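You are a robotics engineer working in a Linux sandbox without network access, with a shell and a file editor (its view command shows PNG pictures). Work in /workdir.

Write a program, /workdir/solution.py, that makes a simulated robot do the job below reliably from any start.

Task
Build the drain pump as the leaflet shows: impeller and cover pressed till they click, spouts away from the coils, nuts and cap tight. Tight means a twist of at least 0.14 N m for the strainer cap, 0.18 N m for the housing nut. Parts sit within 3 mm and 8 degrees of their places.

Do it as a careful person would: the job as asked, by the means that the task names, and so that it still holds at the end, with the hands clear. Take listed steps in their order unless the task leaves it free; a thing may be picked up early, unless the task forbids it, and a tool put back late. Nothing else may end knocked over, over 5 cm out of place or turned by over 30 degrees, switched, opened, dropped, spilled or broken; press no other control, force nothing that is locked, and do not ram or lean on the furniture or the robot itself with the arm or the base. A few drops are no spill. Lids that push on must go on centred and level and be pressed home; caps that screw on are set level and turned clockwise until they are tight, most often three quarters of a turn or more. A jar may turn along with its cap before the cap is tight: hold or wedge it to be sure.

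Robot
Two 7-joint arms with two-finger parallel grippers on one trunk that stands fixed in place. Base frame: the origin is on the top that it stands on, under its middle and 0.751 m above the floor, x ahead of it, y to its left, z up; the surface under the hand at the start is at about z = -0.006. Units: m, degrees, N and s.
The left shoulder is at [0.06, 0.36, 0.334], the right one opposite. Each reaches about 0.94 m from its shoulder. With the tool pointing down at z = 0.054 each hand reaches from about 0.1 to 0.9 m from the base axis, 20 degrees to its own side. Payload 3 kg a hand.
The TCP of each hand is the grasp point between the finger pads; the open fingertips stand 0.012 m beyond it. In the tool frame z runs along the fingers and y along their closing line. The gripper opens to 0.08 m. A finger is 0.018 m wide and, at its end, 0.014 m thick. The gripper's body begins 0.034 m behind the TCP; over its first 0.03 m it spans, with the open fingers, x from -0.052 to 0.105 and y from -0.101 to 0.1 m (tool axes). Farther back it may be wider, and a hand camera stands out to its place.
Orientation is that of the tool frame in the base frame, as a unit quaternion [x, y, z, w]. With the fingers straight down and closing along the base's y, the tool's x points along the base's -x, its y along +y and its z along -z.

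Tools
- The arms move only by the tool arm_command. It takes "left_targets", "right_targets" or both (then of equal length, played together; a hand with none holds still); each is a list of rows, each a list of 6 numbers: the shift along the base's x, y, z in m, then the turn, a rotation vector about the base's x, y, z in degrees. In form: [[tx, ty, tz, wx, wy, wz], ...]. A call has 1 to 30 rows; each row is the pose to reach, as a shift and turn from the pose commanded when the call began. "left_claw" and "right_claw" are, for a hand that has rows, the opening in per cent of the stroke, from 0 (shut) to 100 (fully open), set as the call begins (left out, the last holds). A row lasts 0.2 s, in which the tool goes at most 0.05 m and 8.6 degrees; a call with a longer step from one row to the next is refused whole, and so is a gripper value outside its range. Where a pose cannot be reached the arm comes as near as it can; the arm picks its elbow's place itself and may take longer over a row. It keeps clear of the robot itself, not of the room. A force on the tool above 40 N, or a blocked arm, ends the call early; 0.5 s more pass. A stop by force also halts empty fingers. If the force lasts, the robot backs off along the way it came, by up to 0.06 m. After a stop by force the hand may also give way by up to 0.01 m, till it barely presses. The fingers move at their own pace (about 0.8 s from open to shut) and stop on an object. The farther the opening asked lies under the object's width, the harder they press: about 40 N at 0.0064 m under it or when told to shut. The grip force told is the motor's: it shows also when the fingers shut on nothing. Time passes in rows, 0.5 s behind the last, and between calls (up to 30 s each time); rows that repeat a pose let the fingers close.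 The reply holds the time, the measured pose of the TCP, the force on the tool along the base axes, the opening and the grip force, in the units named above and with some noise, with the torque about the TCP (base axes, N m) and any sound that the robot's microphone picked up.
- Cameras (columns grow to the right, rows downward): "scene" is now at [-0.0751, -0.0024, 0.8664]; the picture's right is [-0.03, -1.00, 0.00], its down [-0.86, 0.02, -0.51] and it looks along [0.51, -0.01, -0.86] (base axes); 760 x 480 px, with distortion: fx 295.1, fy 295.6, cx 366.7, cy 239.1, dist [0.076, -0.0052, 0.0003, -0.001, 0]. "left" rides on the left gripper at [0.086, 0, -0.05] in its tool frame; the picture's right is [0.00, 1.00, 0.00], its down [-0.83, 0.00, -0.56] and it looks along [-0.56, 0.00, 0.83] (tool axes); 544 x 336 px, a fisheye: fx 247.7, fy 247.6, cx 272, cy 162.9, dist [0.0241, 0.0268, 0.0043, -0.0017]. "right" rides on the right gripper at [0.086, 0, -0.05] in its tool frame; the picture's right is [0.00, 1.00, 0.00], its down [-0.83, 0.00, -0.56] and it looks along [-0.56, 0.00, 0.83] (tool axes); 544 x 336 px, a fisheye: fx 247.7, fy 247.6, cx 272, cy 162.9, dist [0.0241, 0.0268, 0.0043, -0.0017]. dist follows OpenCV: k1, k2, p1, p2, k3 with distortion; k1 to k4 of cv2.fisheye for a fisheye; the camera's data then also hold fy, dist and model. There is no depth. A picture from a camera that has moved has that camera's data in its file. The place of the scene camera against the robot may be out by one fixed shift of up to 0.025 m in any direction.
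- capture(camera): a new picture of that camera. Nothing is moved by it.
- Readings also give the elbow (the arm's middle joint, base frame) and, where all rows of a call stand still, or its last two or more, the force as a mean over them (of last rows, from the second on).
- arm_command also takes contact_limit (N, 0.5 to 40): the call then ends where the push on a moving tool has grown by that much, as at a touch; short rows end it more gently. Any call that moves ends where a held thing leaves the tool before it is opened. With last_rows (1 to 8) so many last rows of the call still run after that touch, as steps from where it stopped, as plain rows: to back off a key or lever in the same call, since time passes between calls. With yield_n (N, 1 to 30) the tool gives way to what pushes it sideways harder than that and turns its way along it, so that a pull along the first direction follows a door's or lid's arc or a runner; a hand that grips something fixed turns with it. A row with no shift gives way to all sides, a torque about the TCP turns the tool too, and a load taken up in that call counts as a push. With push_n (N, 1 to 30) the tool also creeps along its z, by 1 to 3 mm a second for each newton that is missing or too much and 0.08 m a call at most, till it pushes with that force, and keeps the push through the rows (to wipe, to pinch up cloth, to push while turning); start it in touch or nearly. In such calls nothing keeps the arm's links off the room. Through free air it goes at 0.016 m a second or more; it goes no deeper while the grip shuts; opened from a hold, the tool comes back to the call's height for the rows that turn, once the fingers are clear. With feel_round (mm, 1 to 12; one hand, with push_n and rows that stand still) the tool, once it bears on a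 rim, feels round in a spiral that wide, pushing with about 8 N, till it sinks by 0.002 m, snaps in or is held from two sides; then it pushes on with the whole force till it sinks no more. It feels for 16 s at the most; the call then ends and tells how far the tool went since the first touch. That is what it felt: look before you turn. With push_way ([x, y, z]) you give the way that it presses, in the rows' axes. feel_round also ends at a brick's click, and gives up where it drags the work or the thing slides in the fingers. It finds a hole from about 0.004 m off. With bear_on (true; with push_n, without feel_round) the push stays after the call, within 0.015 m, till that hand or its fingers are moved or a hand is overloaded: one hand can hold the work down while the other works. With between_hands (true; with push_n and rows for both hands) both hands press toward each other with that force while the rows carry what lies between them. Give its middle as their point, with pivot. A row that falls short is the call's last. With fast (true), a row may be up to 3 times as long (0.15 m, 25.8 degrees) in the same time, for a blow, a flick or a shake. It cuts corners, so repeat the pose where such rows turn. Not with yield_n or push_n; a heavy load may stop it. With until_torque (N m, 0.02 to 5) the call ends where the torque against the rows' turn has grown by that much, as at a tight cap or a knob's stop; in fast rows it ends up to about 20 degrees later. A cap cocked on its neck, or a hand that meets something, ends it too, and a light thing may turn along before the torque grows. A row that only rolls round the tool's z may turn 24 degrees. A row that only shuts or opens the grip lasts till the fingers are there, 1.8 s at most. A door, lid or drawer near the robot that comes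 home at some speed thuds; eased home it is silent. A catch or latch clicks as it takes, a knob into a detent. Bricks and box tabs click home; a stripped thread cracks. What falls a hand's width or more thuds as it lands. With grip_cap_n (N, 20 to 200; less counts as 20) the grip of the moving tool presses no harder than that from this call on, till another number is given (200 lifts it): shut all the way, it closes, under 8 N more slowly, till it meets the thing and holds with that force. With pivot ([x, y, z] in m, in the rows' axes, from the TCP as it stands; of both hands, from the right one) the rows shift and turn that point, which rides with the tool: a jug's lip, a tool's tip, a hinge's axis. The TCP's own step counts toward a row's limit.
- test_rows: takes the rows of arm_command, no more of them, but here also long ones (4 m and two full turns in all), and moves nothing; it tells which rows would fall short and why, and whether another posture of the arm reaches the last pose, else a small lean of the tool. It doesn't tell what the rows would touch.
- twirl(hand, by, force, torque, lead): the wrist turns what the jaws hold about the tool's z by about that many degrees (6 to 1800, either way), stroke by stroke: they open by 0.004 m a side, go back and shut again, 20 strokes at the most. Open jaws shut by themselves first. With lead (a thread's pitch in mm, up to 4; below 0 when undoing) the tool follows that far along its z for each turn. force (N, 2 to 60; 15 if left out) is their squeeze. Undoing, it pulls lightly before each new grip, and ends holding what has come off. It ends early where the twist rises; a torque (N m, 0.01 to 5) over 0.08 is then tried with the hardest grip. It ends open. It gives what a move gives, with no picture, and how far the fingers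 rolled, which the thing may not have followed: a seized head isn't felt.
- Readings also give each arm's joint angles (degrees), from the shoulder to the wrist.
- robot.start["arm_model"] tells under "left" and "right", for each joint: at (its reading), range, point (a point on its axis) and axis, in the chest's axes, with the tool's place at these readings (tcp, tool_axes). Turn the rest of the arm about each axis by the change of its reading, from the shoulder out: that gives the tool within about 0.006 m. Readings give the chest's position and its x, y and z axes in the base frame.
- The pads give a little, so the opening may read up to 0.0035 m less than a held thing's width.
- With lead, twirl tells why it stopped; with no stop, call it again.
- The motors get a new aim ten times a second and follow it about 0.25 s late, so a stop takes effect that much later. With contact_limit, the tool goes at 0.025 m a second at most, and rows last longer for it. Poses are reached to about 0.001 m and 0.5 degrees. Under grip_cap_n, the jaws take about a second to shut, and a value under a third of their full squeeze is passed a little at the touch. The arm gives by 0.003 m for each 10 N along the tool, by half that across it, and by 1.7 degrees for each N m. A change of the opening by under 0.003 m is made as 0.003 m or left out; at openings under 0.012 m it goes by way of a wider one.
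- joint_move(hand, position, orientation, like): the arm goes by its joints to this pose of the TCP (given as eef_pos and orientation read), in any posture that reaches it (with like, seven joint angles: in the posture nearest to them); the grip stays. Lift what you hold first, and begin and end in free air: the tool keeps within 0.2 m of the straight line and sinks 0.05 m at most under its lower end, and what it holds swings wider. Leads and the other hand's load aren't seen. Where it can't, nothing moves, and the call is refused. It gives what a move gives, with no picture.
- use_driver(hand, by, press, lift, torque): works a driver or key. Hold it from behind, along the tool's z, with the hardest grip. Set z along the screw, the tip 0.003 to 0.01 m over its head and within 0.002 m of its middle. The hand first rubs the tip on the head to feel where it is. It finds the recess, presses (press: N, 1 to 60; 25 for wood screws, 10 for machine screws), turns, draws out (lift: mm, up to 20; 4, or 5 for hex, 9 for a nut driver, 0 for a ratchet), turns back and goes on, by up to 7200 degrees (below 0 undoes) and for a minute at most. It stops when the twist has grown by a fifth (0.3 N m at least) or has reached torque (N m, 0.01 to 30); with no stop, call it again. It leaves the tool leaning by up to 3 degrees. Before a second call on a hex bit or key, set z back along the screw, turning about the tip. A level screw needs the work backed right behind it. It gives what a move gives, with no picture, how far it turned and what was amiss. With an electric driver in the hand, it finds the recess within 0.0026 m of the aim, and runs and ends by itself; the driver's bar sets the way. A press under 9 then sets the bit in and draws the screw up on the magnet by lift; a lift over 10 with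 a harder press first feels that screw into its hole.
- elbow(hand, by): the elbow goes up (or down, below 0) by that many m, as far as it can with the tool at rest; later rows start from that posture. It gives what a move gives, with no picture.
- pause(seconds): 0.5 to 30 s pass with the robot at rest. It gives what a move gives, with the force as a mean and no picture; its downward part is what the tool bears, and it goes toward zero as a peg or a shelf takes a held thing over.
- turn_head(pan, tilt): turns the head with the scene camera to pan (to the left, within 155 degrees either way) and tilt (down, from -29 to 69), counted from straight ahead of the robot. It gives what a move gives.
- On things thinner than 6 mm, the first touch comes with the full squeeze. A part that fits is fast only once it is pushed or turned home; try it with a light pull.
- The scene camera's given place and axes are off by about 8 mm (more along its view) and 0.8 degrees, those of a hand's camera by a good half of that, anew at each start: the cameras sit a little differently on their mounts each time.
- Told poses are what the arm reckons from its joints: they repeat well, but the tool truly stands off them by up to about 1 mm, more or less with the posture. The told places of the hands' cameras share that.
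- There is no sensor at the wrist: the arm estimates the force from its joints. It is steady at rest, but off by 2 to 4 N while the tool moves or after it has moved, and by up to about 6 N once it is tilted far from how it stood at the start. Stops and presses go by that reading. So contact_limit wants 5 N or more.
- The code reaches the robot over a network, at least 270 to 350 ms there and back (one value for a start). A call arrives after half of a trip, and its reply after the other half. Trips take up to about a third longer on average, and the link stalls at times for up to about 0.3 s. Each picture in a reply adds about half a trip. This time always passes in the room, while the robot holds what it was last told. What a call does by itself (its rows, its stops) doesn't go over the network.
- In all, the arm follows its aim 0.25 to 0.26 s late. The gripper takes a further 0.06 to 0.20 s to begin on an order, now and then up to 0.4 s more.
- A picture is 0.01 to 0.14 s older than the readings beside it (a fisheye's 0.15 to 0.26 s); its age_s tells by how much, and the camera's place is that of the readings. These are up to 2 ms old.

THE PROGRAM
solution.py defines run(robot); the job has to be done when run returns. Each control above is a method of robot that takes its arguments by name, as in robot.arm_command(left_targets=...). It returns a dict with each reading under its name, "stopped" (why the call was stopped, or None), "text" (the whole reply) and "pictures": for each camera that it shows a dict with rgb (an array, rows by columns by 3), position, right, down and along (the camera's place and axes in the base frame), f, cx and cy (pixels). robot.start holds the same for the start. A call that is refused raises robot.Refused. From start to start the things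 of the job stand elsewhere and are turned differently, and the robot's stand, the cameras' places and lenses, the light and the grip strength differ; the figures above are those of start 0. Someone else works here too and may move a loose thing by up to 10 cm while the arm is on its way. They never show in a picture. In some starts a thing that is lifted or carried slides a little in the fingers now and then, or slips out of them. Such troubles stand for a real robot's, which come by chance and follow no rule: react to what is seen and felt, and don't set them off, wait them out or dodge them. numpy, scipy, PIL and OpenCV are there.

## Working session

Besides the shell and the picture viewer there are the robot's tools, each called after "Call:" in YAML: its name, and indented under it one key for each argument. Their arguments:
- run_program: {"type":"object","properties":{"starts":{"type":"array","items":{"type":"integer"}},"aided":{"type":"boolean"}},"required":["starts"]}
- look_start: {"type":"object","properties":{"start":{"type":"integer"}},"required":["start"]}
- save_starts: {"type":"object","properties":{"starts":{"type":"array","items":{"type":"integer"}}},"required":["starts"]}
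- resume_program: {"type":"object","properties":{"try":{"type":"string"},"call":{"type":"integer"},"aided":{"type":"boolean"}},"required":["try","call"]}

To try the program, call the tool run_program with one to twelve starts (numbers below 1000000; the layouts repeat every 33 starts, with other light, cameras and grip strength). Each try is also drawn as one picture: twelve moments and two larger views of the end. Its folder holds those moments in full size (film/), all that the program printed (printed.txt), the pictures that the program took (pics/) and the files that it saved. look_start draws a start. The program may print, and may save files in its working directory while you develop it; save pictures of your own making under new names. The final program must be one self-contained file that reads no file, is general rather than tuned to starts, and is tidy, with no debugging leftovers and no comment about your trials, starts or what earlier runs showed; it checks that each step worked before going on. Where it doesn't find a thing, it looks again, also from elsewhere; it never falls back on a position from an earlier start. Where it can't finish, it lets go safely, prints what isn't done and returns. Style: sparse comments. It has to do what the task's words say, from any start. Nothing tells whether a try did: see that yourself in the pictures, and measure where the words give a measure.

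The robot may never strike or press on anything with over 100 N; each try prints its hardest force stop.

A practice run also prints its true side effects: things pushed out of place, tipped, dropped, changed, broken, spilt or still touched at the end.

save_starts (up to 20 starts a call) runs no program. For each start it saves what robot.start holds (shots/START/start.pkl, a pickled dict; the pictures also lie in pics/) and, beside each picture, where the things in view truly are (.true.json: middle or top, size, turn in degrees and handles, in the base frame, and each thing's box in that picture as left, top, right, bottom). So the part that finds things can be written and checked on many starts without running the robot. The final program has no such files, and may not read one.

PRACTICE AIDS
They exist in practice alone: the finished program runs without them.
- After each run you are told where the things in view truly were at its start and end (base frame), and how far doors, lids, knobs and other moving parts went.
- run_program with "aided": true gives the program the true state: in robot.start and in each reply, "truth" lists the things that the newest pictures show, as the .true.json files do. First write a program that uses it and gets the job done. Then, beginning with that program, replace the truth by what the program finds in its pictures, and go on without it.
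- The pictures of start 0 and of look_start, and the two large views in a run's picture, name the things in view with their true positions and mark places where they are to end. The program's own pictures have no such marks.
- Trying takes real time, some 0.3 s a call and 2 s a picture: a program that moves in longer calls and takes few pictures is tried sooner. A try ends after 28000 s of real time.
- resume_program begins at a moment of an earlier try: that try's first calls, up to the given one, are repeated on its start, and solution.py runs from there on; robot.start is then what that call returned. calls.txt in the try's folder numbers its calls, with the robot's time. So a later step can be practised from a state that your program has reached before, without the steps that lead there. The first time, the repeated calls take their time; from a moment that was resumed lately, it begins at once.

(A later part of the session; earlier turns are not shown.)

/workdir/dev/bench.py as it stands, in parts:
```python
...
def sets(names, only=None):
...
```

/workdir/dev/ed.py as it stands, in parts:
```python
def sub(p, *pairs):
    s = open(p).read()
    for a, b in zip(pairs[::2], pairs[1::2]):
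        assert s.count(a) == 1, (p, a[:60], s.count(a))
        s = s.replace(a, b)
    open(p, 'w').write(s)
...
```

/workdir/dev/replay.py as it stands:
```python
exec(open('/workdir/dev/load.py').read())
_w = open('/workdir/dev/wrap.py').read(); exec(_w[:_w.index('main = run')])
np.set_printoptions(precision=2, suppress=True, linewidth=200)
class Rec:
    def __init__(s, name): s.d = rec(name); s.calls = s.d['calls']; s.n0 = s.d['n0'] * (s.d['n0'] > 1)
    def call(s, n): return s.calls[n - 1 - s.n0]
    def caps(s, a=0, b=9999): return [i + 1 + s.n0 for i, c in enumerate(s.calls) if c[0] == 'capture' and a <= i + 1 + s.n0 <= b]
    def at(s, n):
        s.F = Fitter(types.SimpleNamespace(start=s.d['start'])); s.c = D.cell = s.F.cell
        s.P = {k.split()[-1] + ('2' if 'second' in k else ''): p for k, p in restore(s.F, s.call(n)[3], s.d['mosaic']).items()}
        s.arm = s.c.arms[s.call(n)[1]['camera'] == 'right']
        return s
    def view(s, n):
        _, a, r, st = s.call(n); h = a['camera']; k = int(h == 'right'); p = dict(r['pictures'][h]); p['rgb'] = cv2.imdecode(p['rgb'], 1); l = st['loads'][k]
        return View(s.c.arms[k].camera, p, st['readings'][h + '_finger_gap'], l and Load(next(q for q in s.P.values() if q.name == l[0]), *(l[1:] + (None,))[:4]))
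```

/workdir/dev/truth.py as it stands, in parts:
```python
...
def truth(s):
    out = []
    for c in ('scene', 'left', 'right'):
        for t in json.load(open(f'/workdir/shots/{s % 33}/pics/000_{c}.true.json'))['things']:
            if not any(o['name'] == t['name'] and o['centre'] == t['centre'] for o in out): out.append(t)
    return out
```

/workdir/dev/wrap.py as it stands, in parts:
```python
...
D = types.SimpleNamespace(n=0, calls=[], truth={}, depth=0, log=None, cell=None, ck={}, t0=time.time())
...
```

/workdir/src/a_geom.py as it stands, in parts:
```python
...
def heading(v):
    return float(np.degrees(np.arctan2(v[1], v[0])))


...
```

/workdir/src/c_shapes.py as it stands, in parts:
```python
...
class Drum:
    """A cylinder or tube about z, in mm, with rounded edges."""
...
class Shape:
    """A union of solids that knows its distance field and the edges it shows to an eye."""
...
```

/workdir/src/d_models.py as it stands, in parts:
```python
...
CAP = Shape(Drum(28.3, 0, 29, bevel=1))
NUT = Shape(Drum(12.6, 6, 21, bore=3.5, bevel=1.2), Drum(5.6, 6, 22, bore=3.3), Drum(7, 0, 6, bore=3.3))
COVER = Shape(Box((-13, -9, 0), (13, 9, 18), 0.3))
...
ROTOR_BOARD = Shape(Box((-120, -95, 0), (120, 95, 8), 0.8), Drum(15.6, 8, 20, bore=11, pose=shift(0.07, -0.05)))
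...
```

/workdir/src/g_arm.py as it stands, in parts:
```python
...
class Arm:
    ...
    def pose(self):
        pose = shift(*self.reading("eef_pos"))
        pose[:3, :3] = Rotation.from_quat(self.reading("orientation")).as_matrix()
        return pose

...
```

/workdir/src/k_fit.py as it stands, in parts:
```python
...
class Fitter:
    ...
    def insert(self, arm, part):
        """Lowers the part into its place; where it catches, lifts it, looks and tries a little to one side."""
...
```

```bash
cd /workdir; cat src/k_fit.py; cat dev/wrap.py
```

```text
# ---------------------------------------------------------------- assembling

TOUCH = 6
STOP_TWIST = 0.3
IN_HAND, LOOSE_IN_HAND = (2, 0.5, 2, 0.7, 3, 0.7), (3, 1.5, 3, 2, 4, 3)


class Fitter:
    """Puts the parts on the motor, one after the other."""

    def __init__(self, robot):
        self.cell = Cell(robot)
        self.scout = Scout(self.cell)

    def install(self, part):
        cell, snaps = self.cell, self.cell.snaps
        cell.caution = 0.0
        for _ in range(10):
            try:
                if self.height(part) is None or self.review(part) is None:
                    self.insert(self.fetch(part), part)
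                    if self.review(part) is None:
                        raise Trouble("it does not sit in its place")
                self.fasten(part, snaps)
                break
            except Trouble as trouble:
                print(f"{part.name}: {trouble}")
                self.recover()
        else:
            raise Trouble(f"the {part.name} could not be fitted")
        yaw = 0 if part.keyed else heading((inverse(cell.pump.pose) @ part.pose)[:3, 0])
        cell.pump.shape = cell.pump.shape.joined(part.shape, part.seat @ turn(Z, yaw))
        cell.loose.remove(part)
        cell.fitted.append(part)

    def fetch(self, part):
        """Returns an arm that holds the part in a way fit for the pump."""
        for _ in range(5):
            self.scout.locate(part)
            pick, goals = Planner(self.scout, part).next_move()
            self.take(part, pick)
            if goals is None:
                return pick.arm
            self.set_down(pick.arm, goals)
        raise Trouble("it could not be brought into reach")

    def take(self, part, pick):
        arm, others = pick.arm, self.cell.things([part])
        arm.grip(pick.width + OPEN_BY)
        arm.travel(pick.posture)
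        above = arm.aim
        merit, pose = refine([arm.look()], part.shape, part.pose, (2, 2, 0.01, 0.01, 0.01, 0.01), others, 4)
        if merit < SEEN or norm(difference(pose, part.pose)[:3]) > 3 * MM:
            raise Trouble("it is no longer where it was")
        if arm.glide(pose @ pick.grasp, 0.005, contact_limit=TOUCH + 2)["stopped"]:
            raise Trouble("the hand met something on its way to it")
        arm.grip(0)
        held = inverse(pick.grasp)
        held[[0, 2], 3] = (inverse(arm.pose) @ pose)[[0, 2], 3]
        view = arm.look()
        merit = refine([view], part.shape, view.tool @ held, (1, 1, 1, 1, 1, 1), others, 3)[0]
        if abs(arm.gap - pick.width) > 4.5 * MM or merit < SEEN:
            raise Trouble("the fingers did not close on it properly")
        arm.load, part.pose = Load(part, held, pick.width, held, pose), None
        arm.load.seen = self.see_load(arm, view, held, 3)[1]
        if arm.glide(above, 0.01)["stopped"]:
            raise Trouble("lifting it was stopped")

    def see_load(self, arm, view, held, search):
        part, others = arm.load.part, self.cell.things()
        step, sights = adjust(lambda x: [(view, part.shape, view.tool @ stepped(held, x * POSE_UNITS), others)],
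                              LOOSE_IN_HAND if part.by_eye else IN_HAND, search)
        return support(sights), stepped(held, step * POSE_UNITS)

    def check_load(self, arm):
        """Follows a part that has slid in the fingers; returns the view."""
        load, shape, view = arm.load, arm.load.part.shape, arm.look()
        slid = inverse(view.tool) @ climb([view], shape, view.tool @ load.seen, self.cell.things())
        slid = stepped(load.seen, difference(load.seen, slid) * (1, 0, 1, 0, 1, load.part.by_eye))
        starts = [(load.seen, 0), (slid, 0)] + [(turn(Y, lean) @ load.seen, 14) for lean in (0, -8, 8)]
        fits = [self.see_load(arm, view, *start) for start in starts]
        merit, seen = best([(fits[0][0] + 0.05, fits[0][1])] + fits[1:])
        if merit < SEEN or not arm.holds():
            raise Trouble("it does not sit in the fingers as it did")
        before, now = (view.pixels(apply(view.tool @ pose, shape.points)) for pose in (load.seen, seen))
        if load.part.by_eye:
            load.pose = load.seen = seen
        elif norm(now - before).mean() > 1:
            load.pose, load.seen = seen @ inverse(load.seen) @ load.pose, seen
        return view

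    def hover(self, arm, goals, ground):
        """Brings the load above the best of some goals on a thing; returns that goal's pose on the thing."""
        load, first = arm.load, ground.pose
        for _ in range(4):
            before = ground.pose
            moved = [dataclasses.replace(goal, pose=before @ inverse(first) @ goal.pose) for goal in goals]
            _, posture, goal = Planner(self.scout, load.part).delivery(arm, inverse(load.pose), load.width, moved,
                                                                       arm.posture)
            if posture is None:
                raise Trouble("its place is out of reach with this grasp")
            arm.travel(posture)
            view, place = self.check_load(arm), inverse(before) @ goal.pose
            if ground is self.cell.pump:
                self.scout.track_pump([view])
            error = difference(arm.pose, shift(z=goal.rise) @ ground.pose @ place @ inverse(load.pose))
            if norm(error[:3]) < 6 * MM and norm(error[3:]) < 5:
                return place
        raise Trouble("it could not be lined up")

    def let_go(self, arm, rise):
        part = arm.load.part
        part.pose, opening, arm.load = arm.pose @ arm.load.pose, arm.load.width + RELEASE_BY, None
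        arm.grip(opening)
        arm.glide(shift(z=rise) @ arm.aim, 0.01)

    def set_down(self, arm, goals):
        place = self.hover(arm, goals, Thing(None, np.eye(4)))
        tool = place @ inverse(arm.load.pose)
        if not arm.glide(shift(z=5 * MM) @ tool, 0.005, contact_limit=TOUCH)["stopped"]:
            arm.glide(shift(z=-MM) @ tool, 0.002, contact_limit=TOUCH)
        self.let_go(arm, APPROACH)

    def insert(self, arm, part):
        """Lowers the part into its place; where it catches, lifts it, looks and tries a little to one side."""
        pump, depth = self.cell.pump, (part.entry - part.release) * MM
        seat = self.hover(arm, Planner(self.scout, part).seats(), pump)
        part.place = min(part.places, key=lambda place: norm(seat[:2, 3] / MM - place))
        for attempt, aside in enumerate(np.array([0, 0, 0.7, 1, 1.2, 1.5, 1.8]) * MM):
            for above in (0.012, 0.004):
                tool = shift(z=depth + above) @ pump.pose @ seat @ inverse(arm.load.pose)
                if arm.glide(tool, 0.005, contact_limit=TOUCH + 2)["stopped"]:
                    raise Trouble("it was stopped above its place")
            if attempt or part.by_eye:
                self.scout.follow_pump([self.check_load(arm)])
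            tool = shift(*aside * turn(Z, 137 * attempt)[:3, 0]) @ pump.pose @ seat @ inverse(arm.load.pose)
            short = self.sink(arm, tool, depth)
            if short < (4 * MM if attempt < 3 else depth / 2):
                return self.let_go(arm, depth + HOVER)
        raise Trouble("it did not go into its place")

    def sink(self, arm, tool, depth):
        """Lowers the load to a tool pose, feeling for the way where it is stopped; returns how far it stays above."""
        for height, stride in ((depth + 2.5 * MM, 2 * MM), (max(depth - 5 * MM, 0), 1.5 * MM), (0, 3 * MM)):
            if arm.glide(shift(z=height) @ tool, stride, contact_limit=TOUCH)["stopped"] or not height:
                break
        for feeling in (True, True, False):
            short = arm.pose[2, 3] - tool[2, 3]
            if not arm.holds():
                raise Trouble("it slipped out of the fingers")
            if not feeling or short < 2.5 * MM or arm.load.part.by_eye and short > depth - 6 * MM:
                return short
            arm.rows(np.zeros((2, 6)), push_n=TOUCH, push_way=[0, 0, -1], feel_round=2)
            arm.glide(shift(z=min(tool[2, 3] - arm.pose[2, 3], 0)) @ arm.pose, 3 * MM, contact_limit=TOUCH)

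    def height(self, part):
        """How many mm the part's rim stands above its home, or None if the part has not gone into its place."""
        if part.pose is None:
            return None
        pose = inverse(self.cell.pump.pose @ part.seat) @ part.pose
        off = (apply(pose, part.shape.middle) - part.shape.middle) / MM
        askew = max(tilt(pose), abs(wrap(heading(pose[:3, 0]), part.period)) if part.keyed else 0)
        if max(norm(off[:2]) / 4, askew / 12) > (2 if part.shape is SEAL else 1):
            return None
        return off[2] + part.radius * np.radians(tilt(pose)) if part.home + off[2] < part.release + 5 else None

    def review(self, part, arm=None):
        """Measures the pump and the part on it, and returns the part's height."""
        cell = self.cell
        part.pose = cell.pump.pose @ part.seat if self.height(part) is None else part.pose
        views = (arm.look_round if arm else self.scout.look_at)(apply(part.pose, part.shape.high * Z), 0.17, 2)
        if not views:
            raise Trouble("it cannot be seen")
        self.scout.track_pump(views)
        home, others = cell.pump.pose @ part.seat, cell.things([part])
        attitudes = [home @ turn(Z, spin) for spin in range(0, 1 if part.keyed else part.period or 1, 10)]
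        pose = best(sweep(views, part.shape, attitude, shifts(2 * MM, np.arange(-2, 12) * MM), others)
                    for attitude in attitudes)[1]
        merit, pose = refine(views, part.shape, pose, (2, 2, 2, 3, 3, 3), others)
        if merit < SURE:
            astray = identify(views, part.shape, attitudes, apply(home, part.shape.middle * (1, 1, 0)),
                              shifts(0.014, np.arange(0, part.entry - part.home + 3, 2) * MM), others)
            merit, pose = best([(merit, pose), (astray[0] - 0.05, astray[1])])
        part.pose = pose if merit > SEEN else home
        return self.height(part) if merit > SEEN else None

    def fasten(self, part, snaps):
        """Presses, screws or nudges the part home, and checks that it is."""
        cell, height = self.cell, self.height(part)
        if part.twist:
            self.screw(part)
        elif part.clicks:
            self.press(part, (14, 22, 28), snaps)
        elif height < part.slack:
            return
        elif part.shape is SEAL:
            self.nudge(part)
        else:
            self.press(part, (8,), snaps)
        height = self.review(part)
        if height is None or height > part.slack + (0 if part.twist or part.clicks else 0.5):
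            raise Trouble("it is not home")
        if part.clicks and cell.snaps == snaps:
            raise Trouble("it has not clicked")

    def press(self, part, forces, snaps):
        """Presses on the part's top, harder and harder till it clicks."""
        top = apply(part.pose, part.shape.high * Z)
        arm, posture, pose = Planner(self.scout, part).push(top, part.push_gap * MM)
        arm.grip(part.push_gap * MM)
        arm.travel(posture)
        above = arm.aim
        if arm.glide(shift(z=4 * MM) @ pose, 0.005, contact_limit=TOUCH)["stopped"]:
            raise Trouble("the fingers met something above it")
        for force in forces:
            arm.glide(shift(z=-0.018) @ pose, 0.8 * MM, contact_limit=force)
            arm.glide(shift(z=2 * MM) @ pose, 0.005)
            if self.cell.snaps != snaps:
                break
        arm.glide(above, 0.01)

    def nudge(self, part):
        """Shoves a ring that rides on its boss to and fro between the open fingers, so that it drops."""
        play, seat = 8 * MM, (self.cell.pump.pose @ part.seat)[:3, 3]
        point = np.r_[seat[:2], max(apply(part.pose, part.shape.points)[:, 2].min(), seat[2]) + 2.5 * MM]
        low_side, gap = part.pose[:3, 2] + (part.pose[:3, 3] - seat) / 0.03, 2 * (part.radius * MM + play)
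        arm, posture, pose = Planner(self.scout, part).push(point, gap, low_side)
        arm.grip(gap)
        arm.travel(posture)
        above, way = arm.aim, -np.sign(pose[:3, 1] @ low_side)
        if not arm.glide(pose, 0.004, contact_limit=TOUCH)["stopped"]:
            for side in (way, -way, 0):
                arm.glide(pose @ shift(y=side * (play + 0.7 * MM)), 0.002, contact_limit=TOUCH - 1)
        arm.glide(above, 0.01)

    def screw(self, part):
        """Turns the part clockwise, stroke by stroke, till the twist stops stroke after stroke."""
        cell, opening = self.cell, part.grips[0][1] * MM + RELEASE_BY
        point = np.r_[part.place, part.home + 27] * MM
        arm = Planner(self.scout, part).stroke(apply(cell.pump.pose, point), opening)[0]
        if arm.parked:
            self.review(part, arm)
        arm, posture, stroke = Planner(self.scout, part).stroke(apply(cell.pump.pose, point), opening)
        arm.grip(opening)
        arm.travel(posture)
        above = arm.aim
        start = placed(above, apply(cell.pump.pose, point))
        for height in (0.008, 0):
            if arm.glide(shift(z=height) @ start, 0.005, contact_limit=TOUCH)["stopped"]:
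                raise Trouble("the fingers did not get round it")
        most, stops, stiff = 20 if tilt(start) > 179 else 8, [], False
        for _ in range(int(360 * (9 / part.pitch + 1) / stroke) + 20):
            turning, pace = (15, 2.5) if stiff else (stroke, min(150 / part.radius, most))
            step = np.array([0, 0, -part.pitch * MM * turning / 360, 0, 0, -turning])
            reply = arm.rows(np.outer(np.linspace(0, 1, int(turning / pace) + 2), step), 0, until_torque=STOP_TWIST)
            if arm.gap < opening - 0.015:
                raise Trouble("it is not between the fingers")
            twist, turned = arm.reading("ft_torque")[2], wrap(heading(arm.aim[:3, 1]) - heading(start[:3, 1]))
            rolls = [stepped(start, np.r_[np.zeros(5), a]) for a in np.linspace(turned, 0, int(abs(turned) / most) + 2)]
            arm.rows([np.zeros(6)] + [difference(arm.aim, pose) for pose in rolls], opening)
            stops.append("torque" in (reply["stopped"] or ""))
            stiff = stops[-1] or twist - arm.reading("ft_torque")[2] > part.twist + 0.1
            if sum(stops[-5:]) == 4:
                arm.glide(above, 0.01)
                return
        raise Trouble("it did not get tight")

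    def recover(self):
        """Frees the hands after a step went wrong: what they still hold is set down."""
        for arm in self.cell.arms:
            with contextlib.suppress(Trouble):
                if arm.load and not arm.holds():
                    part, pose = arm.load.part, arm.pose @ arm.load.pose
                    part.pose, arm.load = placed(pose, np.r_[pose[:2, 3], self.cell.table]), None
                if not arm.load and arm.reading("gripper_force") > 5:
                    arm.grip(arm.gap + RELEASE_BY)
                arm.back_off()
                if arm.load:
                    self.unload(arm)

    def unload(self, arm):
        load, planner = arm.load, Planner(self.scout, arm.load.part)
        spots = planner.clearings(5)
        for goals in (*map(planner.standing, spots), [Goal(load.origin)], *map(planner.lying, spots)):
            if planner.delivery(arm, inverse(load.pose), load.width, goals, arm.posture)[1] is not None:
                return self.set_down(arm, goals)


def run(robot):
    fitter = Fitter(robot)
    cell = fitter.cell
    try:
        fitter.scout.explore()
        for part in list(cell.loose):
            fitter.install(part)
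    except Trouble as trouble:
        print(f"Stopped: {trouble}. Not done: {', '.join(part.name for part in cell.loose)}.")
    for arm in cell.arms:
        with contextlib.suppress(Trouble):
            arm.travel(PARKED)
# ---- dev only
import pickle, time, types, traceback, sys, os
np.set_printoptions(precision=2, suppress=True, linewidth=200)
KEY={'rotor':'magnet rotor','bearing':'brass bearing','impeller':'white impeller','seal':'red pump seal','housing':'pump housing','nut':'housing nut','strainer':'blue strainer','cap':'strainer cap','cover':'yellow terminal cover'}
def true_pose(t):
    n = t['name']; T = shift(*t['centre']) @ turn(Z, t['yaw'] + (90 if 'board' in n or 'leaf' in n else 0)) @ shift(z=-t['size'][2] / 2)
    return T @ shift(y={'pump motor': .0125, 'pump housing': -.017}.get(n, 0))
D = types.SimpleNamespace(n=0, calls=[], truth={}, depth=0, log=None, cell=None, ck={}, t0=time.time())
def log(*a):
    print(f"{D.n:4d} {D.cell.readings['time']:6.0f}s", '  ' * D.depth, *a, file=D.log, flush=True)
def note_truth(r):
    for t in r.get('truth') or []:
        k = t['name']
        if 'nut' in k:
            same = [u for u in r['truth'] if u['name'] == k]; old = D.truth.get(k, [])
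            keep = [o for o in old if all(norm(np.subtract(o['centre'], u['centre'])) > .003 for u in same)]
            D.truth[k] = (same + keep)[:4]
        else: D.truth[k] = [t]
def terr(part, pose):
    ts = D.truth.get(KEY[part.name.split()[-1]])
    if not ts or pose is None: return ''
    m = apply(pose, part.shape.middle); t = min(ts, key=lambda t: norm(m - t['centre']))
    if part.shape is HOUSING: m = apply(pose, [0, .017, .039])
    return f"err {(m - t['centre']) / MM} tilt {tilt(pose):.1f}/{t['tilt']} yaw {heading(pose[:3, 0]):.1f}/{t['yaw']}"
def perr():
    ts = D.truth.get('pump motor')
    if not ts or D.cell.pump.pose is None: return ''
    return f"pump err {(difference(true_pose(ts[0]), D.cell.pump.pose) / POSE_UNITS)[[0, 1, 2, 5]]}"
def onpump(part):
    ts, m = D.truth.get(KEY[part.name.split()[-1]]), D.truth.get('pump motor')
    if not ts or not m: return ''
    M = true_pose(m[0]); t = min(ts, key=lambda t: norm(apply(M, np.r_[part.place, part.home] * MM) - t['centre']))
    c = apply(inverse(M), t['centre']) / MM - np.r_[part.place, part.shape.middle[2] / MM] - (0, 17 * (part.shape is HOUSING), 0)
    return f"TRUE on pump {c} home {part.home} tilt {t['tilt']} yaw {wrap(t['yaw'] - m[0]['yaw']):.1f}"
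def state(F):
    c = F.cell; m = F.scout.mosaic
    return dict(n=D.n, table=c.table, headroom=c.headroom, pump=c.pump.pose, leaflet=(c.leaflet.shape is LEAFLET, c.leaflet.pose), boards=[(b.shape is ROTOR_BOARD, b.pose) for b in c.boards],
                loose={p.name: (p.pose, p.place) for p in c.loose}, fitted={p.name: (p.pose, p.place) for p in c.fitted}, mounts=[a.camera.mount for a in c.arms], snaps=c.snaps,
                loads=[a.load and (a.load.part.name, a.load.pose, a.load.width, a.load.seen, a.load.origin) for a in c.arms], truth=dict(D.truth),
                readings={k: v for k, v in c.readings.items() if k not in ('pictures', 'arm_model', 'truth', 'text')})
def restore(F, s, mosaic=None):
    c = F.cell; D.n = s['n']; D.truth = dict(s['truth']); c.table, c.headroom, c.pump.pose, c.snaps = s['table'], s['headroom'], s['pump'], s['snaps']; c.readings.update(s['readings'])
    c.leaflet = Thing(LEAFLET if s['leaflet'][0] else UNSEEN, s['leaflet'][1]); c.boards = [Thing(ROTOR_BOARD if r else HOUSING_BOARD, p) for r, p in s['boards']]
    parts = {p.name: p for p in c.loose}
    for p in list(c.loose):
        if p.name in s['fitted']:
            p.pose, p.place = s['fitted'][p.name]; c.pump.shape = c.pump.shape.joined(p.shape, p.seats(p.place, p.home)[0]); c.loose.remove(p); c.fitted.append(p)
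        else: p.pose, p.place = s['loose'][p.name]
    for a, m, l in zip(c.arms, s['mounts'], s['loads']): a.camera.mount = m; a.load = l and Load(parts[l[0]], *(l[1:] + (None,))[:4])
    if mosaic:
        m = F.scout.mosaic = Mosaic.__new__(Mosaic); m.__dict__.update(mosaic)
    return parts
def traced(cls, name, after=None, before=None):
    if not hasattr(cls, name): return
    f = getattr(cls, name)
    def g(self, *a, **k):
        if before: log(name, before(self, *a))
        D.depth += 1; t = time.time()
        try: r = f(self, *a, **k)
        except Trouble as e:
            D.depth -= 1; log(name, 'TROUBLE', e); raise
        D.depth -= 1
        if after: log(name, '->', after(self, r, *a), f'[{time.time() - t:.0f}]')
        return r
    setattr(cls, name, g)
def instrument():
    raw = Cell.call
    def call(self, control, **a):
        D.cell = self; D.n += 1
        try: r = raw(self, control, **a)
        except Trouble as e:
            D.calls.append((control, a, str(e), None)); log('REFUSED', str(e)[:200]); raise
        note_truth(r); keep = {k: v for k, v in r.items() if k != 'pictures'}
        if control == 'capture':
            p = dict(r['pictures'][a['camera']]); p['rgb'] = cv2.imencode('.png', p['rgb'])[1]; keep['pictures'] = {a['camera']: p}
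        D.calls.append((control, a, keep, state(D.F) if control == 'capture' else None))
        heard = [l for l in r['text'].splitlines() if 'heard' in l or 'out of reach' in l or 'felt' in l]
        if control == 'arm_command':
            h = 'left' if 'left_targets' in a else 'right'; P = np.array(r[h + '_eef_pos'])
            if self.pump.pose is not None and norm((P - self.pump.pose[:3, 3])[:2]) < .09: P = apply(inverse(self.pump.pose), P)
            o = {k: (round(v, 1) if isinstance(v, float) else v) for k, v in a.items() if 'targets' not in k and k != 'push_way'}
            log('.', h[0], len(a[h + '_targets']), np.array(a[h + '_targets'][-1]) / POSE_UNITS, o, 'at', P / MM, 'F', r[h + '_wrist_force'], 'Tz', r[h + '_ft_torque'][2], 'gap', r[h + '_finger_gap'], r[h + '_gripper_force'], r['stopped'] or '', *heard)
        elif r.get('stopped') or heard: log('.', control, r['stopped'], *heard)
        return r
    Cell.call = call
    traced(Scout, 'explore', lambda s, r: '\n' + '\n'.join(f'      {p.name} {"NONE" if p.pose is None else terr(p, p.pose)}' for p in s.cell.loose))
    traced(Scout, 'find_pump', lambda s, r, v: f'{r} {perr()}')
    traced(Scout, 'calibrate', lambda s, r, a, v: f'{a.side} {r} {difference(a.camera.told, a.camera.mount) / POSE_UNITS} {perr()}')
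    traced(Scout, 'recognise', lambda s, r, p, v, *a: f'{p.name} {len(v)} {r[0]:.2f} {terr(p, r[1])}')
    traced(Scout, 'inspect', lambda s, r, p, *a: f'{r} {terr(p, p.pose)}')
    traced(Scout, 'follow_pump', lambda s, r, v: f'{len(v)} {perr()}')
    traced(Scout, 'survey', None, lambda s, o: o)
    traced(Planner, 'next_move', lambda s, r: f'{r[0].arm.side} cost {r[0].cost:.1f} lean {180 - tilt(r[0].grasp):.0f} {"direct" if r[1] is None else "STAGED"}')
    traced(Fitter, 'take', lambda s, r, p, k: terr(p, k.arm.pose @ k.arm.load.pose), lambda s, p, k: '')
    traced(Fitter, 'see_load', lambda s, r, arm, view, *a: f'{r[0]:.2f} {terr(arm.load.part, view.tool @ r[1])}')
    traced(Fitter, 'check_load', lambda s, r, arm: terr(arm.load.part, r.tool @ arm.load.pose))
    for n in ('insert', 'set_down', 'recover', 'press', 'screw', 'let_go', 'hover', 'nudge'): traced(Fitter, n, None, lambda *a: '')
    traced(Fitter, 'sink', lambda s, r, *a: f'{r / MM:.1f}')
    traced(Fitter, 'review', lambda s, r, p, *a: f'{r if r is None else round(r, 1)} {terr(p, p.pose)} {onpump(p)}')
    def ck(s, p):
        D.ck[p.name] = state(s); return '======== ' + p.name
    traced(Fitter, 'install', lambda s, r, p: f'DONE {p.name} {onpump(p)}', ck)
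    g = globals(); rf = g['refine']
    def refine_(views, shape, *a, **k):
        r = rf(views, shape, *a, **k)
        if sys._getframe(1).f_code.co_name not in ('identify', '<genexpr>'): log('refine', sys._getframe(1).f_code.co_name, f'{r[0]:.2f}')
        return r
    g['refine'] = refine_
    init = Fitter.__init__
    def init_(self, robot):
        init(self, robot); D.F = self; D.cell = self.cell; D.start = dict(robot.start); note_truth(robot.start)
    Fitter.__init__ = init_
def resumed(robot, path, name):
    d = pickle.load(open(f'/workdir/runs/{path}/rec.pkl', 'rb'))
    F = Fitter(types.SimpleNamespace(start=d['start'])); F.cell.robot = robot
    return F, restore(F, d['ck'][name], d['mosaic'])
main = run
def run(robot):
    watchdog(LIMIT); D.log = open('log.txt', 'w'); instrument()
    try: main(robot)
    except BaseException:
        traceback.print_exc(file=D.log); print(traceback.format_exc()[-400:])
    finally:
        signal.alarm(0); log('END', f'{time.time() - D.t0:.0f}'); m = D.F.scout.mosaic
        pickle.dump(dict(start=D.start, calls=D.calls, ck=D.ck, n0=D.n - len(D.calls), mosaic=m and dict(points=m.points.astype(np.float32), top=m.top, seen=m.seen)), open('rec.pkl', 'wb'))
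LIMIT = 7000
```

```bash
cd /workdir; cat dev/ed.py dev/why.py dev/plan2.py dev/build.sh dev/load.py; python - <<'E'
import re
p='src/d_models.py'; s=open(p).read()
old="NUT = Shape(Drum(12.6, 6, 21, bore=3.5, bevel=1.2), Drum(5.6, 6, 22, bore=3.3), Drum(7, 0, 6, bore=3.3))"
new="NUT = Shape(Drum(12.95, 5, 20.85, bore=3.5, bevel=1.55), Drum(5.6, 6, 21.65, bore=3.3),\n            Drum(8.45, 0, 6, bore=3.3, bevel=0.35))"
assert old in s
open(p,'w').write(s.replace(old,new))
E
```

```text
def sub(p, *pairs):
    s = open(p).read()
    for a, b in zip(pairs[::2], pairs[1::2]):
        assert s.count(a) == 1, (p, a[:60], s.count(a))
        s = s.replace(a, b)
    open(p, 'w').write(s)
def block(p, start, end, new):
    s = open(p).read(); assert s.count(start) == 1, (p, start, s.count(start))
    i = s.index(start); j = s.index(end, i + 1) if end else len(s)
    open(p, 'w').write(s[:i] + new + s[j:])
_n = __name__; __name__ = 'x'
exec(open('/workdir/dev/bench.py').read())
import collections
def why(F, p):
    c = F.cell; print(p.name, p.pose[:3, 3] / MM, 'axis', p.pose[:3, 2], 'near:', [(type(t).__name__[0] + getattr(t, 'name', '')[-6:], round(t.shape.distance(apply(inverse(t.pose) @ p.pose, p.shape.points)).min() / MM)) for t in (*c.body, c.pump, *c.boards, *c.loose) if t.pose is not None and t is not p and t.shape.distance(apply(inverse(t.pose) @ p.pose, p.shape.points)).min() < .07])
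    for a in c.arms:
        W = collections.defaultdict(list)
        for cost, g, w in p.grasps(p.pose):
            t = p.pose @ g; lean = round((180 - tilt(g)) * np.sign(g[2, 0] + 1e-6))
            if apply(t, HAND_HULL)[:, 2].min() < c.table + 3 * MM: r = 'table'
            elif a.hand_room(t, w + OPEN_BY)[0] < .8 * MM: r = 'hand' if a.hand_room(t, w + OPEN_BY, ignore=[p])[0] < .8 * MM else 'self'
            elif not len(a.chain.postures(t)): r = 'ik'
            elif a.strain(a.chain.postures(t)).min() > 8: r = 'strain'
            elif a.reach(t) is None: r = 'link'
            elif all(a.access(t, APPROACH * way, w + OPEN_BY)[1] is None for way in (Z, unit(Z - t[:3, 2]))): r = 'path'
            else: r = 'OK'
            W[r].append(lean)
        print('  ', a.side, {k: len(v) for k, v in W.items()}, sorted(set(W['OK'])))
if _n == '__main__':
    for arg in sys.argv[1:]:
        nm, key = arg.split(':'); poses = {}
        for _, R, p, V, t in sets([nm]):
            R.F.scout.look_at = lambda *a, **k: V[:]; R.F.scout.inspect(p, p.pose); poses[p.name] = p.pose
        for p in list(R.c.loose):
            p.pose = poses.get(p.name)
        for p in list(R.c.loose):
            if p is R.P[key]: break
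            R.c.loose.remove(p)
        why(R.F, R.P[key])
# planner test on recorded scenes
_n = __name__; __name__ = 'x'
exec(open('/workdir/dev/bench.py').read())
def plan_all(F, tag):
    c = F.cell; out = f'{tag}:'; t0 = time.time()
    for a in c.arms:
        c.readings[a.side + '_joint angles'] = PARKED
    for p in list(c.loose):
        out += ' | ' + p.name.split()[-1][:3] + ('_' if p.pose is not None and tilt(p.pose) > 45 else '')
        try:
            for _ in range(4):
                if p.pose is None: out += ' ?'; p.place = p.places[-1]; break
                pl = Planner(F.scout, p); pick, goals = pl.next_move(); lean = (180 - tilt(pick.grasp)) * np.sign(pick.grasp[2, 0] + 1e-6)
                if pick.cost > 4.5 or goals or '>' in out[-3:]: out += f' {pick.arm.side[0].upper()}{lean:.0f}:{pick.cost:.1f}'
                g = pl.delivery(pick.arm, pick.grasp, pick.width, goals or pl.seats(), pick.posture)[2]; p.pose = g.pose
                if goals is None:
                    p.place = min(p.places, key=lambda q: norm(apply(inverse(c.pump.pose), g.pose[:3, 3])[:2] / MM - q)); break
                if tilt(p.pose) < 45: p.pose = placed(swing(p.pose[:3, 2], Z) @ p.pose, goals[0].pose[:3, 3])
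                out += '>' + '_' * (tilt(p.pose) > 45)
            pl = Planner(F.scout, p)
            if p.twist:
                a, q, st = pl.stroke(apply(c.pump.pose, np.r_[p.place, p.home + 27] * MM), p.grips[0][1] * MM + .009)
                if st < 65: out += f' s{a.side[0]}{st:.0f}/{a.strain(q)[0]:.1f}'
            if p.clicks: pl.push(apply(c.pump.pose, np.r_[p.place, p.home] * MM + p.shape.high * Z), p.push_gap * MM)
        except Trouble as e: out += f' !!!{e}'
        c.pump.shape = c.pump.shape.joined(p.shape, p.seats(p.place, p.home)[0]); c.loose.remove(p); c.fitted.append(p)
    print(re.sub(r' \| \w+(?= \||$)', '', out), round(time.time() - t0), flush=True)
import re
if _n == '__main__':
  for nm in sys.argv[1:]:
    if '_' not in nm:
        exec(open('/workdir/dev/plan_test.py').read().split('\n', 1)[1].split("if __name__")[0]); exec(open('/workdir/dev/fake.py').read())
        plan_all(setup(int(nm))[0], nm); continue
    poses = {}
    for _, R, p, V, t in sets([nm]):
        R.F.scout.look_at = lambda *a, **k: V[:]; R.F.scout.inspect(p, p.pose); poses[p.name] = p.pose
    for p in R.c.loose: p.pose = poses.get(p.name)
    plan_all(R.F, nm)
#!/bin/sh
cd /workdir; cat src/*.py dev/dog.py "$@" > solution.py; python3 -m py_compile solution.py && wc -l solution.py
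import os; os.environ["OMP_NUM_THREADS"] = os.environ["OPENBLAS_NUM_THREADS"] = "1"
import glob, pickle, sys, time
sys.path.insert(0, '/workdir/dev')
for _f in sorted(glob.glob('/workdir/src/*.py')): exec(compile(open(_f).read(), _f, 'exec'))
from mont import mont
from truth import truth
np.set_printoptions(precision=4, suppress=True, linewidth=170)
def quat_pose(st, h):
    T = np.eye(4); T[:3, :3] = Rotation.from_quat(st[h + '_orientation']).as_matrix(); T[:3, 3] = st[h + '_eef_pos']; return T
def cam_pose(p):
    T = np.eye(4); T[:3, :3] = Rotation.from_matrix(np.c_[p['right'], p['down'], p['along']]).as_matrix(); T[:3, 3] = p['position']; return T
def told_mount(h):
    return placed(turn([-26.84, -26.79, 87.0] if h == 'left' else [-26.78, -26.80, 87.02]), np.array([85.7, -0.4, -51.85] if h == 'left' else [85.65, 1.05, -51.8]) * MM)
def views31():
    S = pickle.load(open('/workdir/runs/004_start31/shots.pkl', 'rb'))
    cams = {h: Camera(S[0], told_mount(h)) for h in ('left', 'right')}
    for h, x in (('left', [9.10,-1.71,-5.08,-0.305,-0.412,-0.186]), ('right', [-2.13,3.95,6.2,-0.105,-0.11,-0.347])):
        cams[h].mount = stepped(cams[h].told, np.array(x) * [MM, MM, MM, 1, 1, 1])
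    return S, cams, [View(cams[s['cam']], s, s['state'][s['cam'] + '_finger_gap']) for s in S]
def ortho(v, pose, xr, yr, z, s=4, grid=10, gam=.6):
    gx, gy = np.meshgrid(np.arange(xr[0] * s, xr[1] * s) / s, np.arange(yr[1] * s, yr[0] * s, -1) / s)
    P = apply(pose, np.stack([gx, gy, 0 * gx + z], -1) * MM)
    im = (255 * (sample(v.image, v.pixels(P)) / 255) ** gam).astype(np.uint8)
    for x in range(-200, 200, grid):
        for y in range(-200, 200, grid):
            cv2.circle(im, (int((x - xr[0]) * s), int((yr[1] - y) * s)), 1 + (x % 50 == 0 and y % 50 == 0), (0, 255, 0) if x and y else (255, 0, 0), -1)
    return im
def overlay(v, items, size=400, pad=1.25, gam=.7, dots=True):
    sh, T = items[0]
    c = v.pixels(apply(T, sh.middle)); r = abs(v.pixels(apply(T, sh.points)) - c).max() * pad + 2; k = size / 2 / r
    M = np.array([[k, 0, size / 2 - k * c[0]], [0, k, size / 2 - k * c[1]]])
    im = (255 * (np.clip(cv2.warpAffine(v.image, M, (size, size), flags=cv2.INTER_CUBIC), 0, 255) / 255) ** gam).astype(np.uint8)
    for sh, T in items if dots else []:
        rows, ol = sh.edges(apply(inverse(T), v.pose[:3, 3]), 2000); ol = ol > .4
        for p, o in zip((v.pixels(apply(T, rows[:, 0])) - c) * k + size / 2, ol):
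            cv2.circle(im, tuple(np.round(p * 4).astype(int)), 4, (0, 255, 0) if o else (255, 0, 255), -1, cv2.LINE_AA, 2)
    return im[::-1, ::-1]
import types, os
SH = {'pump motor': MOTOR, 'magnet rotor': ROTOR, 'brass bearing': BEARING, 'red pump seal': SEAL, 'pump housing': HOUSING, 'blue strainer': STRAINER, 'white impeller': IMPELLER, 'strainer cap': CAP, 'housing nut': NUT, 'yellow terminal cover': COVER, 'pump leaflet': LEAFLET, 'rotor board': ROTOR_BOARD, 'housing board': HOUSING_BOARD}
def true_pose(t):
    n = t['name']; T = shift(*t['centre']) @ turn(Z, t['yaw'] + (90 if 'board' in n or 'leaf' in n else 0)) @ shift(z=-t['size'][2] / 2)
    return T @ shift(y={'pump motor': .0125, 'pump housing': -.017}.get(n, 0))
def survey_data(s):
    D = pickle.load(open(sorted(glob.glob(f'/workdir/runs/*_start{s}/survey.pkl'))[-1], 'rb')); st = D['start']
    cams = {h: Camera(st['pictures'][h], inverse(quat_pose(st, h)) @ cam_pose(st['pictures'][h])) for h in ('left', 'right')}
    V = [View(cams[h], p, r[h + '_finger_gap']) for _, h, p, r in D['pics']]
    return types.SimpleNamespace(start=st, cams=cams, S=V[:D['n']], C=V[D['n']:], truth=D['truth'], T={t['name']: true_pose(t) for t in D['truth']})
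def rec(name):
    return pickle.load(open(sorted(glob.glob(f'/workdir/runs/*{name.replace("_", "_start")}/rec.pkl'))[-1], 'rb'))
```

```bash
cd /workdir; cat dev/loadbench.py; timeout 500 python dev/loadbench.py 030_67 030_85 2>&1 | tail -40
```

```text
exec(open('/workdir/dev/replay.py').read())
for nm in sys.argv[1:]:
    R = Rec(nm); E = []; prev = None
    for n in R.caps():
        st = R.call(n)[3]; k = int(R.call(n)[1]['camera'] == 'right')
        if not st['loads'][k]: prev = None; continue
        R.at(n); a = R.arm; v = R.view(n); l = a.load; a.look = lambda: v
        if prev is not None: l.pose, l.seen = prev
        ts = [t for t in R.call(n)[2]['truth'] if t['name'] == KEY[l.part.name.split()[-1]]]
        mid = [0, .017, .039] if l.part.shape is HOUSING else l.part.shape.middle
        if not ts: continue
        err = lambda pose: min(norm(apply(v.tool @ pose, mid) - t['centre']) for t in ts) / MM
        fits = []; sl = R.F.see_load
        def spy(*a): fits.append(sl(*a)); return fits[-1]
        R.F.see_load = spy; e0 = err(l.pose)
        try: R.F.check_load(a)
        except Trouble as e: print(nm, n, l.part.name, 'TROUBLE', e)
        e1 = err(l.pose); E.append(e1); prev = l.pose, l.seen
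        if e0 > 2.5 or e1 > 2: print(nm, n, l.part.name[-8:], f'before {e0:.1f} after {e1:.1f} tilt {tilt(v.tool @ l.pose):.0f}/{ts[0]["tilt"]}', ' '.join(f'{m:.2f}/{err(p):.1f}' for m, p in fits))
    print(nm, len(E), f'{np.median(E):.1f}')
030_67 242 seal before 2.2 after 2.2 tilt 0/0 0.76/1.7 0.75/2.1 0.76/1.6 0.74/1.2 0.74/2.0
030_67 24 1.0
030_85 273 seal before 1.4 after 3.0 tilt 4/3 0.75/3.3 0.40/6.4 0.75/3.3 0.73/2.6 0.45/0.8
030_85 411 sing nut before 1.2 after 2.3 tilt 10/3 0.63/0.9 0.55/3.2 0.64/0.9 0.73/2.0 0.56/0.9
030_85 14 1.2
```

```bash
cd /workdir; python - <<'E'
import sys; sys.path.insert(0,'dev')
from ed import *
sub('src/k_fit.py', "fits[0][0] + 0.05", "fits[0][0] + 0.12")
E
cat dev/bench.py dev/replay.py; (timeout 550 python dev/why.py 029_41:rotor 029_46:cover > /tmp/w1.txt 2>&1 &) ; timeout 550 python dev/why.py 029_52:nut1 029_52:nut2 2>&1 | tail; sleep 5; cat /tmp/w1.txt
```

```text
exec(open('/workdir/dev/replay.py').read())
def sets(names, only=None):
    for nm in names:
        R = Rec(nm)
        for name, guess, t, a, b in R.d['ck']['sets']:
            key = name.split()[-1] + ('2' if 'second' in name else '')
            if only and key.rstrip('2') not in only: continue
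            caps = R.caps(a + 1, b)
            if not caps: print('NO VIEWS', nm, name); continue
            R.at(caps[-1]); p = R.P[key]; p.pose = guess
            t2 = min(D.truth[t['name']], key=lambda u: norm(np.subtract(u['centre'], t['centre'])))
            now = [u for n in caps for u in R.call(n)[2]['truth'] if u['name'] == t['name']]
            if not any(norm(np.subtract(u['centre'], t['centre'])) < .004 for u in now): continue
            yield nm, R, p, [R.view(n) for n in caps], t2
ALL = [f'029_{s}' for s in (35, 37, 38, 41, 42, 46, 47, 51, 55, 60, 65, 52)]
def errs(p, pose, t):
    m = apply(pose, [0, .017, .039] if p.shape is HOUSING else p.shape.middle); e = (m - t['centre']) / MM
    ti = tilt(pose); ti = min(ti, 180 - ti) if not p.topples else ti
    return e, ti - t['tilt'], wrap(heading(pose[:3, 0]) - t['yaw'], p.period) if p.period and t['tilt'] < 45 else 0
if __name__ == '__main__':
    half = int(sys.argv[1]); out = []
    for nm, R, p, V, t in sets(ALL[half::2], sys.argv[2:]):
        t0 = time.time(); R.F.scout.look_at = lambda *a, **k: V[:3]; got = []
        rc = R.F.scout.recognise
        def spy(*a, **k): got.append(rc(*a, **k)); return got[-1]
        R.F.scout.recognise = spy; ok = R.F.scout.inspect(p, p.pose)
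        out.append((nm, p.name.split()[-1], got[-1][0], t['tilt'], *errs(p, p.pose if ok else got[-1][1], t), time.time() - t0, got[-1][1], errs(p, got[-1][1], t)[1]))
    pickle.dump(out, open(f'/tmp/bench{half}.pkl', 'wb'))
exec(open('/workdir/dev/load.py').read())
_w = open('/workdir/dev/wrap.py').read(); exec(_w[:_w.index('main = run')])
np.set_printoptions(precision=2, suppress=True, linewidth=200)
class Rec:
    def __init__(s, name): s.d = rec(name); s.calls = s.d['calls']; s.n0 = s.d['n0'] * (s.d['n0'] > 1)
    def call(s, n): return s.calls[n - 1 - s.n0]
    def caps(s, a=0, b=9999): return [i + 1 + s.n0 for i, c in enumerate(s.calls) if c[0] == 'capture' and a <= i + 1 + s.n0 <= b]
    def at(s, n):
        s.F = Fitter(types.SimpleNamespace(start=s.d['start'])); s.c = D.cell = s.F.cell
        s.P = {k.split()[-1] + ('2' if 'second' in k else ''): p for k, p in restore(s.F, s.call(n)[3], s.d['mosaic']).items()}
        s.arm = s.c.arms[s.call(n)[1]['camera'] == 'right']
        return s
    def view(s, n):
        _, a, r, st = s.call(n); h = a['camera']; k = int(h == 'right'); p = dict(r['pictures'][h]); p['rgb'] = cv2.imdecode(p['rgb'], 1); l = st['loads'][k]
        return View(s.c.arms[k].camera, p, st['readings'][h + '_finger_gap'], l and Load(next(q for q in s.P.values() if q.name == l[0]), *(l[1:] + (None,))[:4]))
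Traceback (most recent call last):
  File "/workdir/dev/why.py", line 27, in <module>
    if p is R.P[key]: break
            ~~~^^^^^
KeyError: 'nut1'
```

```bash
cd /workdir; timeout 550 python dev/why.py 029_52:nut 029_52:nut2 2>&1 | tail; cat /tmp/w1.txt; ls runs/029_start52 runs/029_start52/film | head -30
```

```text
first housing nut [ 167.44 -138.51    8.32] axis [-0.98 -0.19  0.01] near: [('T', 11), ('T', -4), ('Png nut', 60)]
   left {'table': 106, 'hand': 236} []
   right {'table': 106, 'hand': 236} []
second housing nut [ 236.22 -112.08    3.33] axis [0. 0. 1.] near: [('T', -1), ('T', -1)]
   left {'OK': 504, 'hand': 231, 'link': 42, 'path': 13, 'table': 120, 'ik': 2} [-42, -36, -30, -24, -18, -12, -6, 0, 6, 12, 18, 24, 30, 36, 42, 48, 54]
   right {'OK': 439, 'hand': 231, 'path': 43, 'link': 35, 'strain': 38, 'table': 120, 'ik': 6} [-42, -36, -30, -24, -18, -12, -6, 0, 6, 12, 18, 24, 30, 36, 42, 48, 54]
rotor [156.71 215.07   0.97] axis [-1.    0.05  0.  ] near: [('T', 49), ('T', 36), ('T', 15)]
   left {'table': 126, 'hand': 214, 'link': 1, 'strain': 1} []
   right {'table': 126, 'hand': 214, 'link': 2} []
terminal cover [222.3  283.47  -0.25] axis [0.03 0.41 0.91] near: [('T', 55), ('T', 1)]
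   left {'hand': 72, 'table': 46, 'strain': 22, 'link': 4} []
   right {'hand': 72, 'table': 46, 'link': 26} []
runs/029_start52:
calls.txt
film
film.png
log.txt
pics
printed.txt
rec.pkl
solution.py

runs/029_start52/film:
00_0s.png
01_19s.png
02_38s.png
03_56s.png
04_73s.png
05_98s.png
06_127s.png
07_177s.png
08_212s.png
09_252s.png
10_301s.png
11_343s.png
```

```bash
cd /workdir; cat > /tmp/v.py <<'E'
__name__='x'
exec(open('/workdir/dev/bench.py').read())
ims=[]
for nm,key in (('029_52','nut'),('029_41','rotor'),('029_46','cover')):
    for _,R,p,V,t in sets([nm],[key]):
        if t['tilt']<15: continue
        print(nm,p.name,t['centre'],t['tilt'],[ (b.shape is ROTOR_BOARD,b.pose[:3,3],heading(b.pose[:3,0])) for b in R.c.boards], [(u['name'],u['centre'],u['yaw']) for k in D.truth for u in D.truth[k] if 'board' in k])
        for v in V[:2]: ims.append(np.clip(v.image,0,255).astype(np.uint8))
cv2.imwrite('/tmp/v.png', np.vstack([np.hstack(ims[i:i+2]) for i in range(0,len(ims),2)])[...,::-1])
E
python /tmp/v.py
```

```text
029_52 first housing nut [0.157, -0.141, 0.009] 90 [(False, array([ 0.29, -0.05, -0.  ]), 7.408529109035231), (True, array([ 0.14, -0.08, -0.  ]), 15.249035939591131)] [('rotor board', [0.282, 0.481, 0.006], -86.0), ('housing board', [0.288, -0.052, 0.0], -83.0)]
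029_41 rotor [0.124, 0.217, 0.001] 90 [(True, array([ 0.3 ,  0.3 , -0.01]), -3.571416584175702), (False, array([ 0.31, -0.22, -0.01]), -5.118700937857281)] [('rotor board', [0.297, 0.299, 0.002], -94.0), ('housing board', [0.305, -0.223, -0.004], -95.0)]
029_46 terminal cover [0.223, 0.287, 0.008] 22 [(True, array([ 0.34,  0.19, -0.  ]), 4.8316381450114045), (False, array([ 0.36, -0.32, -0.  ]), 7.823897985367546)] [('housing board', [0.364, -0.321, -0.001], -82.0), ('rotor board', [0.343, 0.189, 0.005], -85.0)]
```

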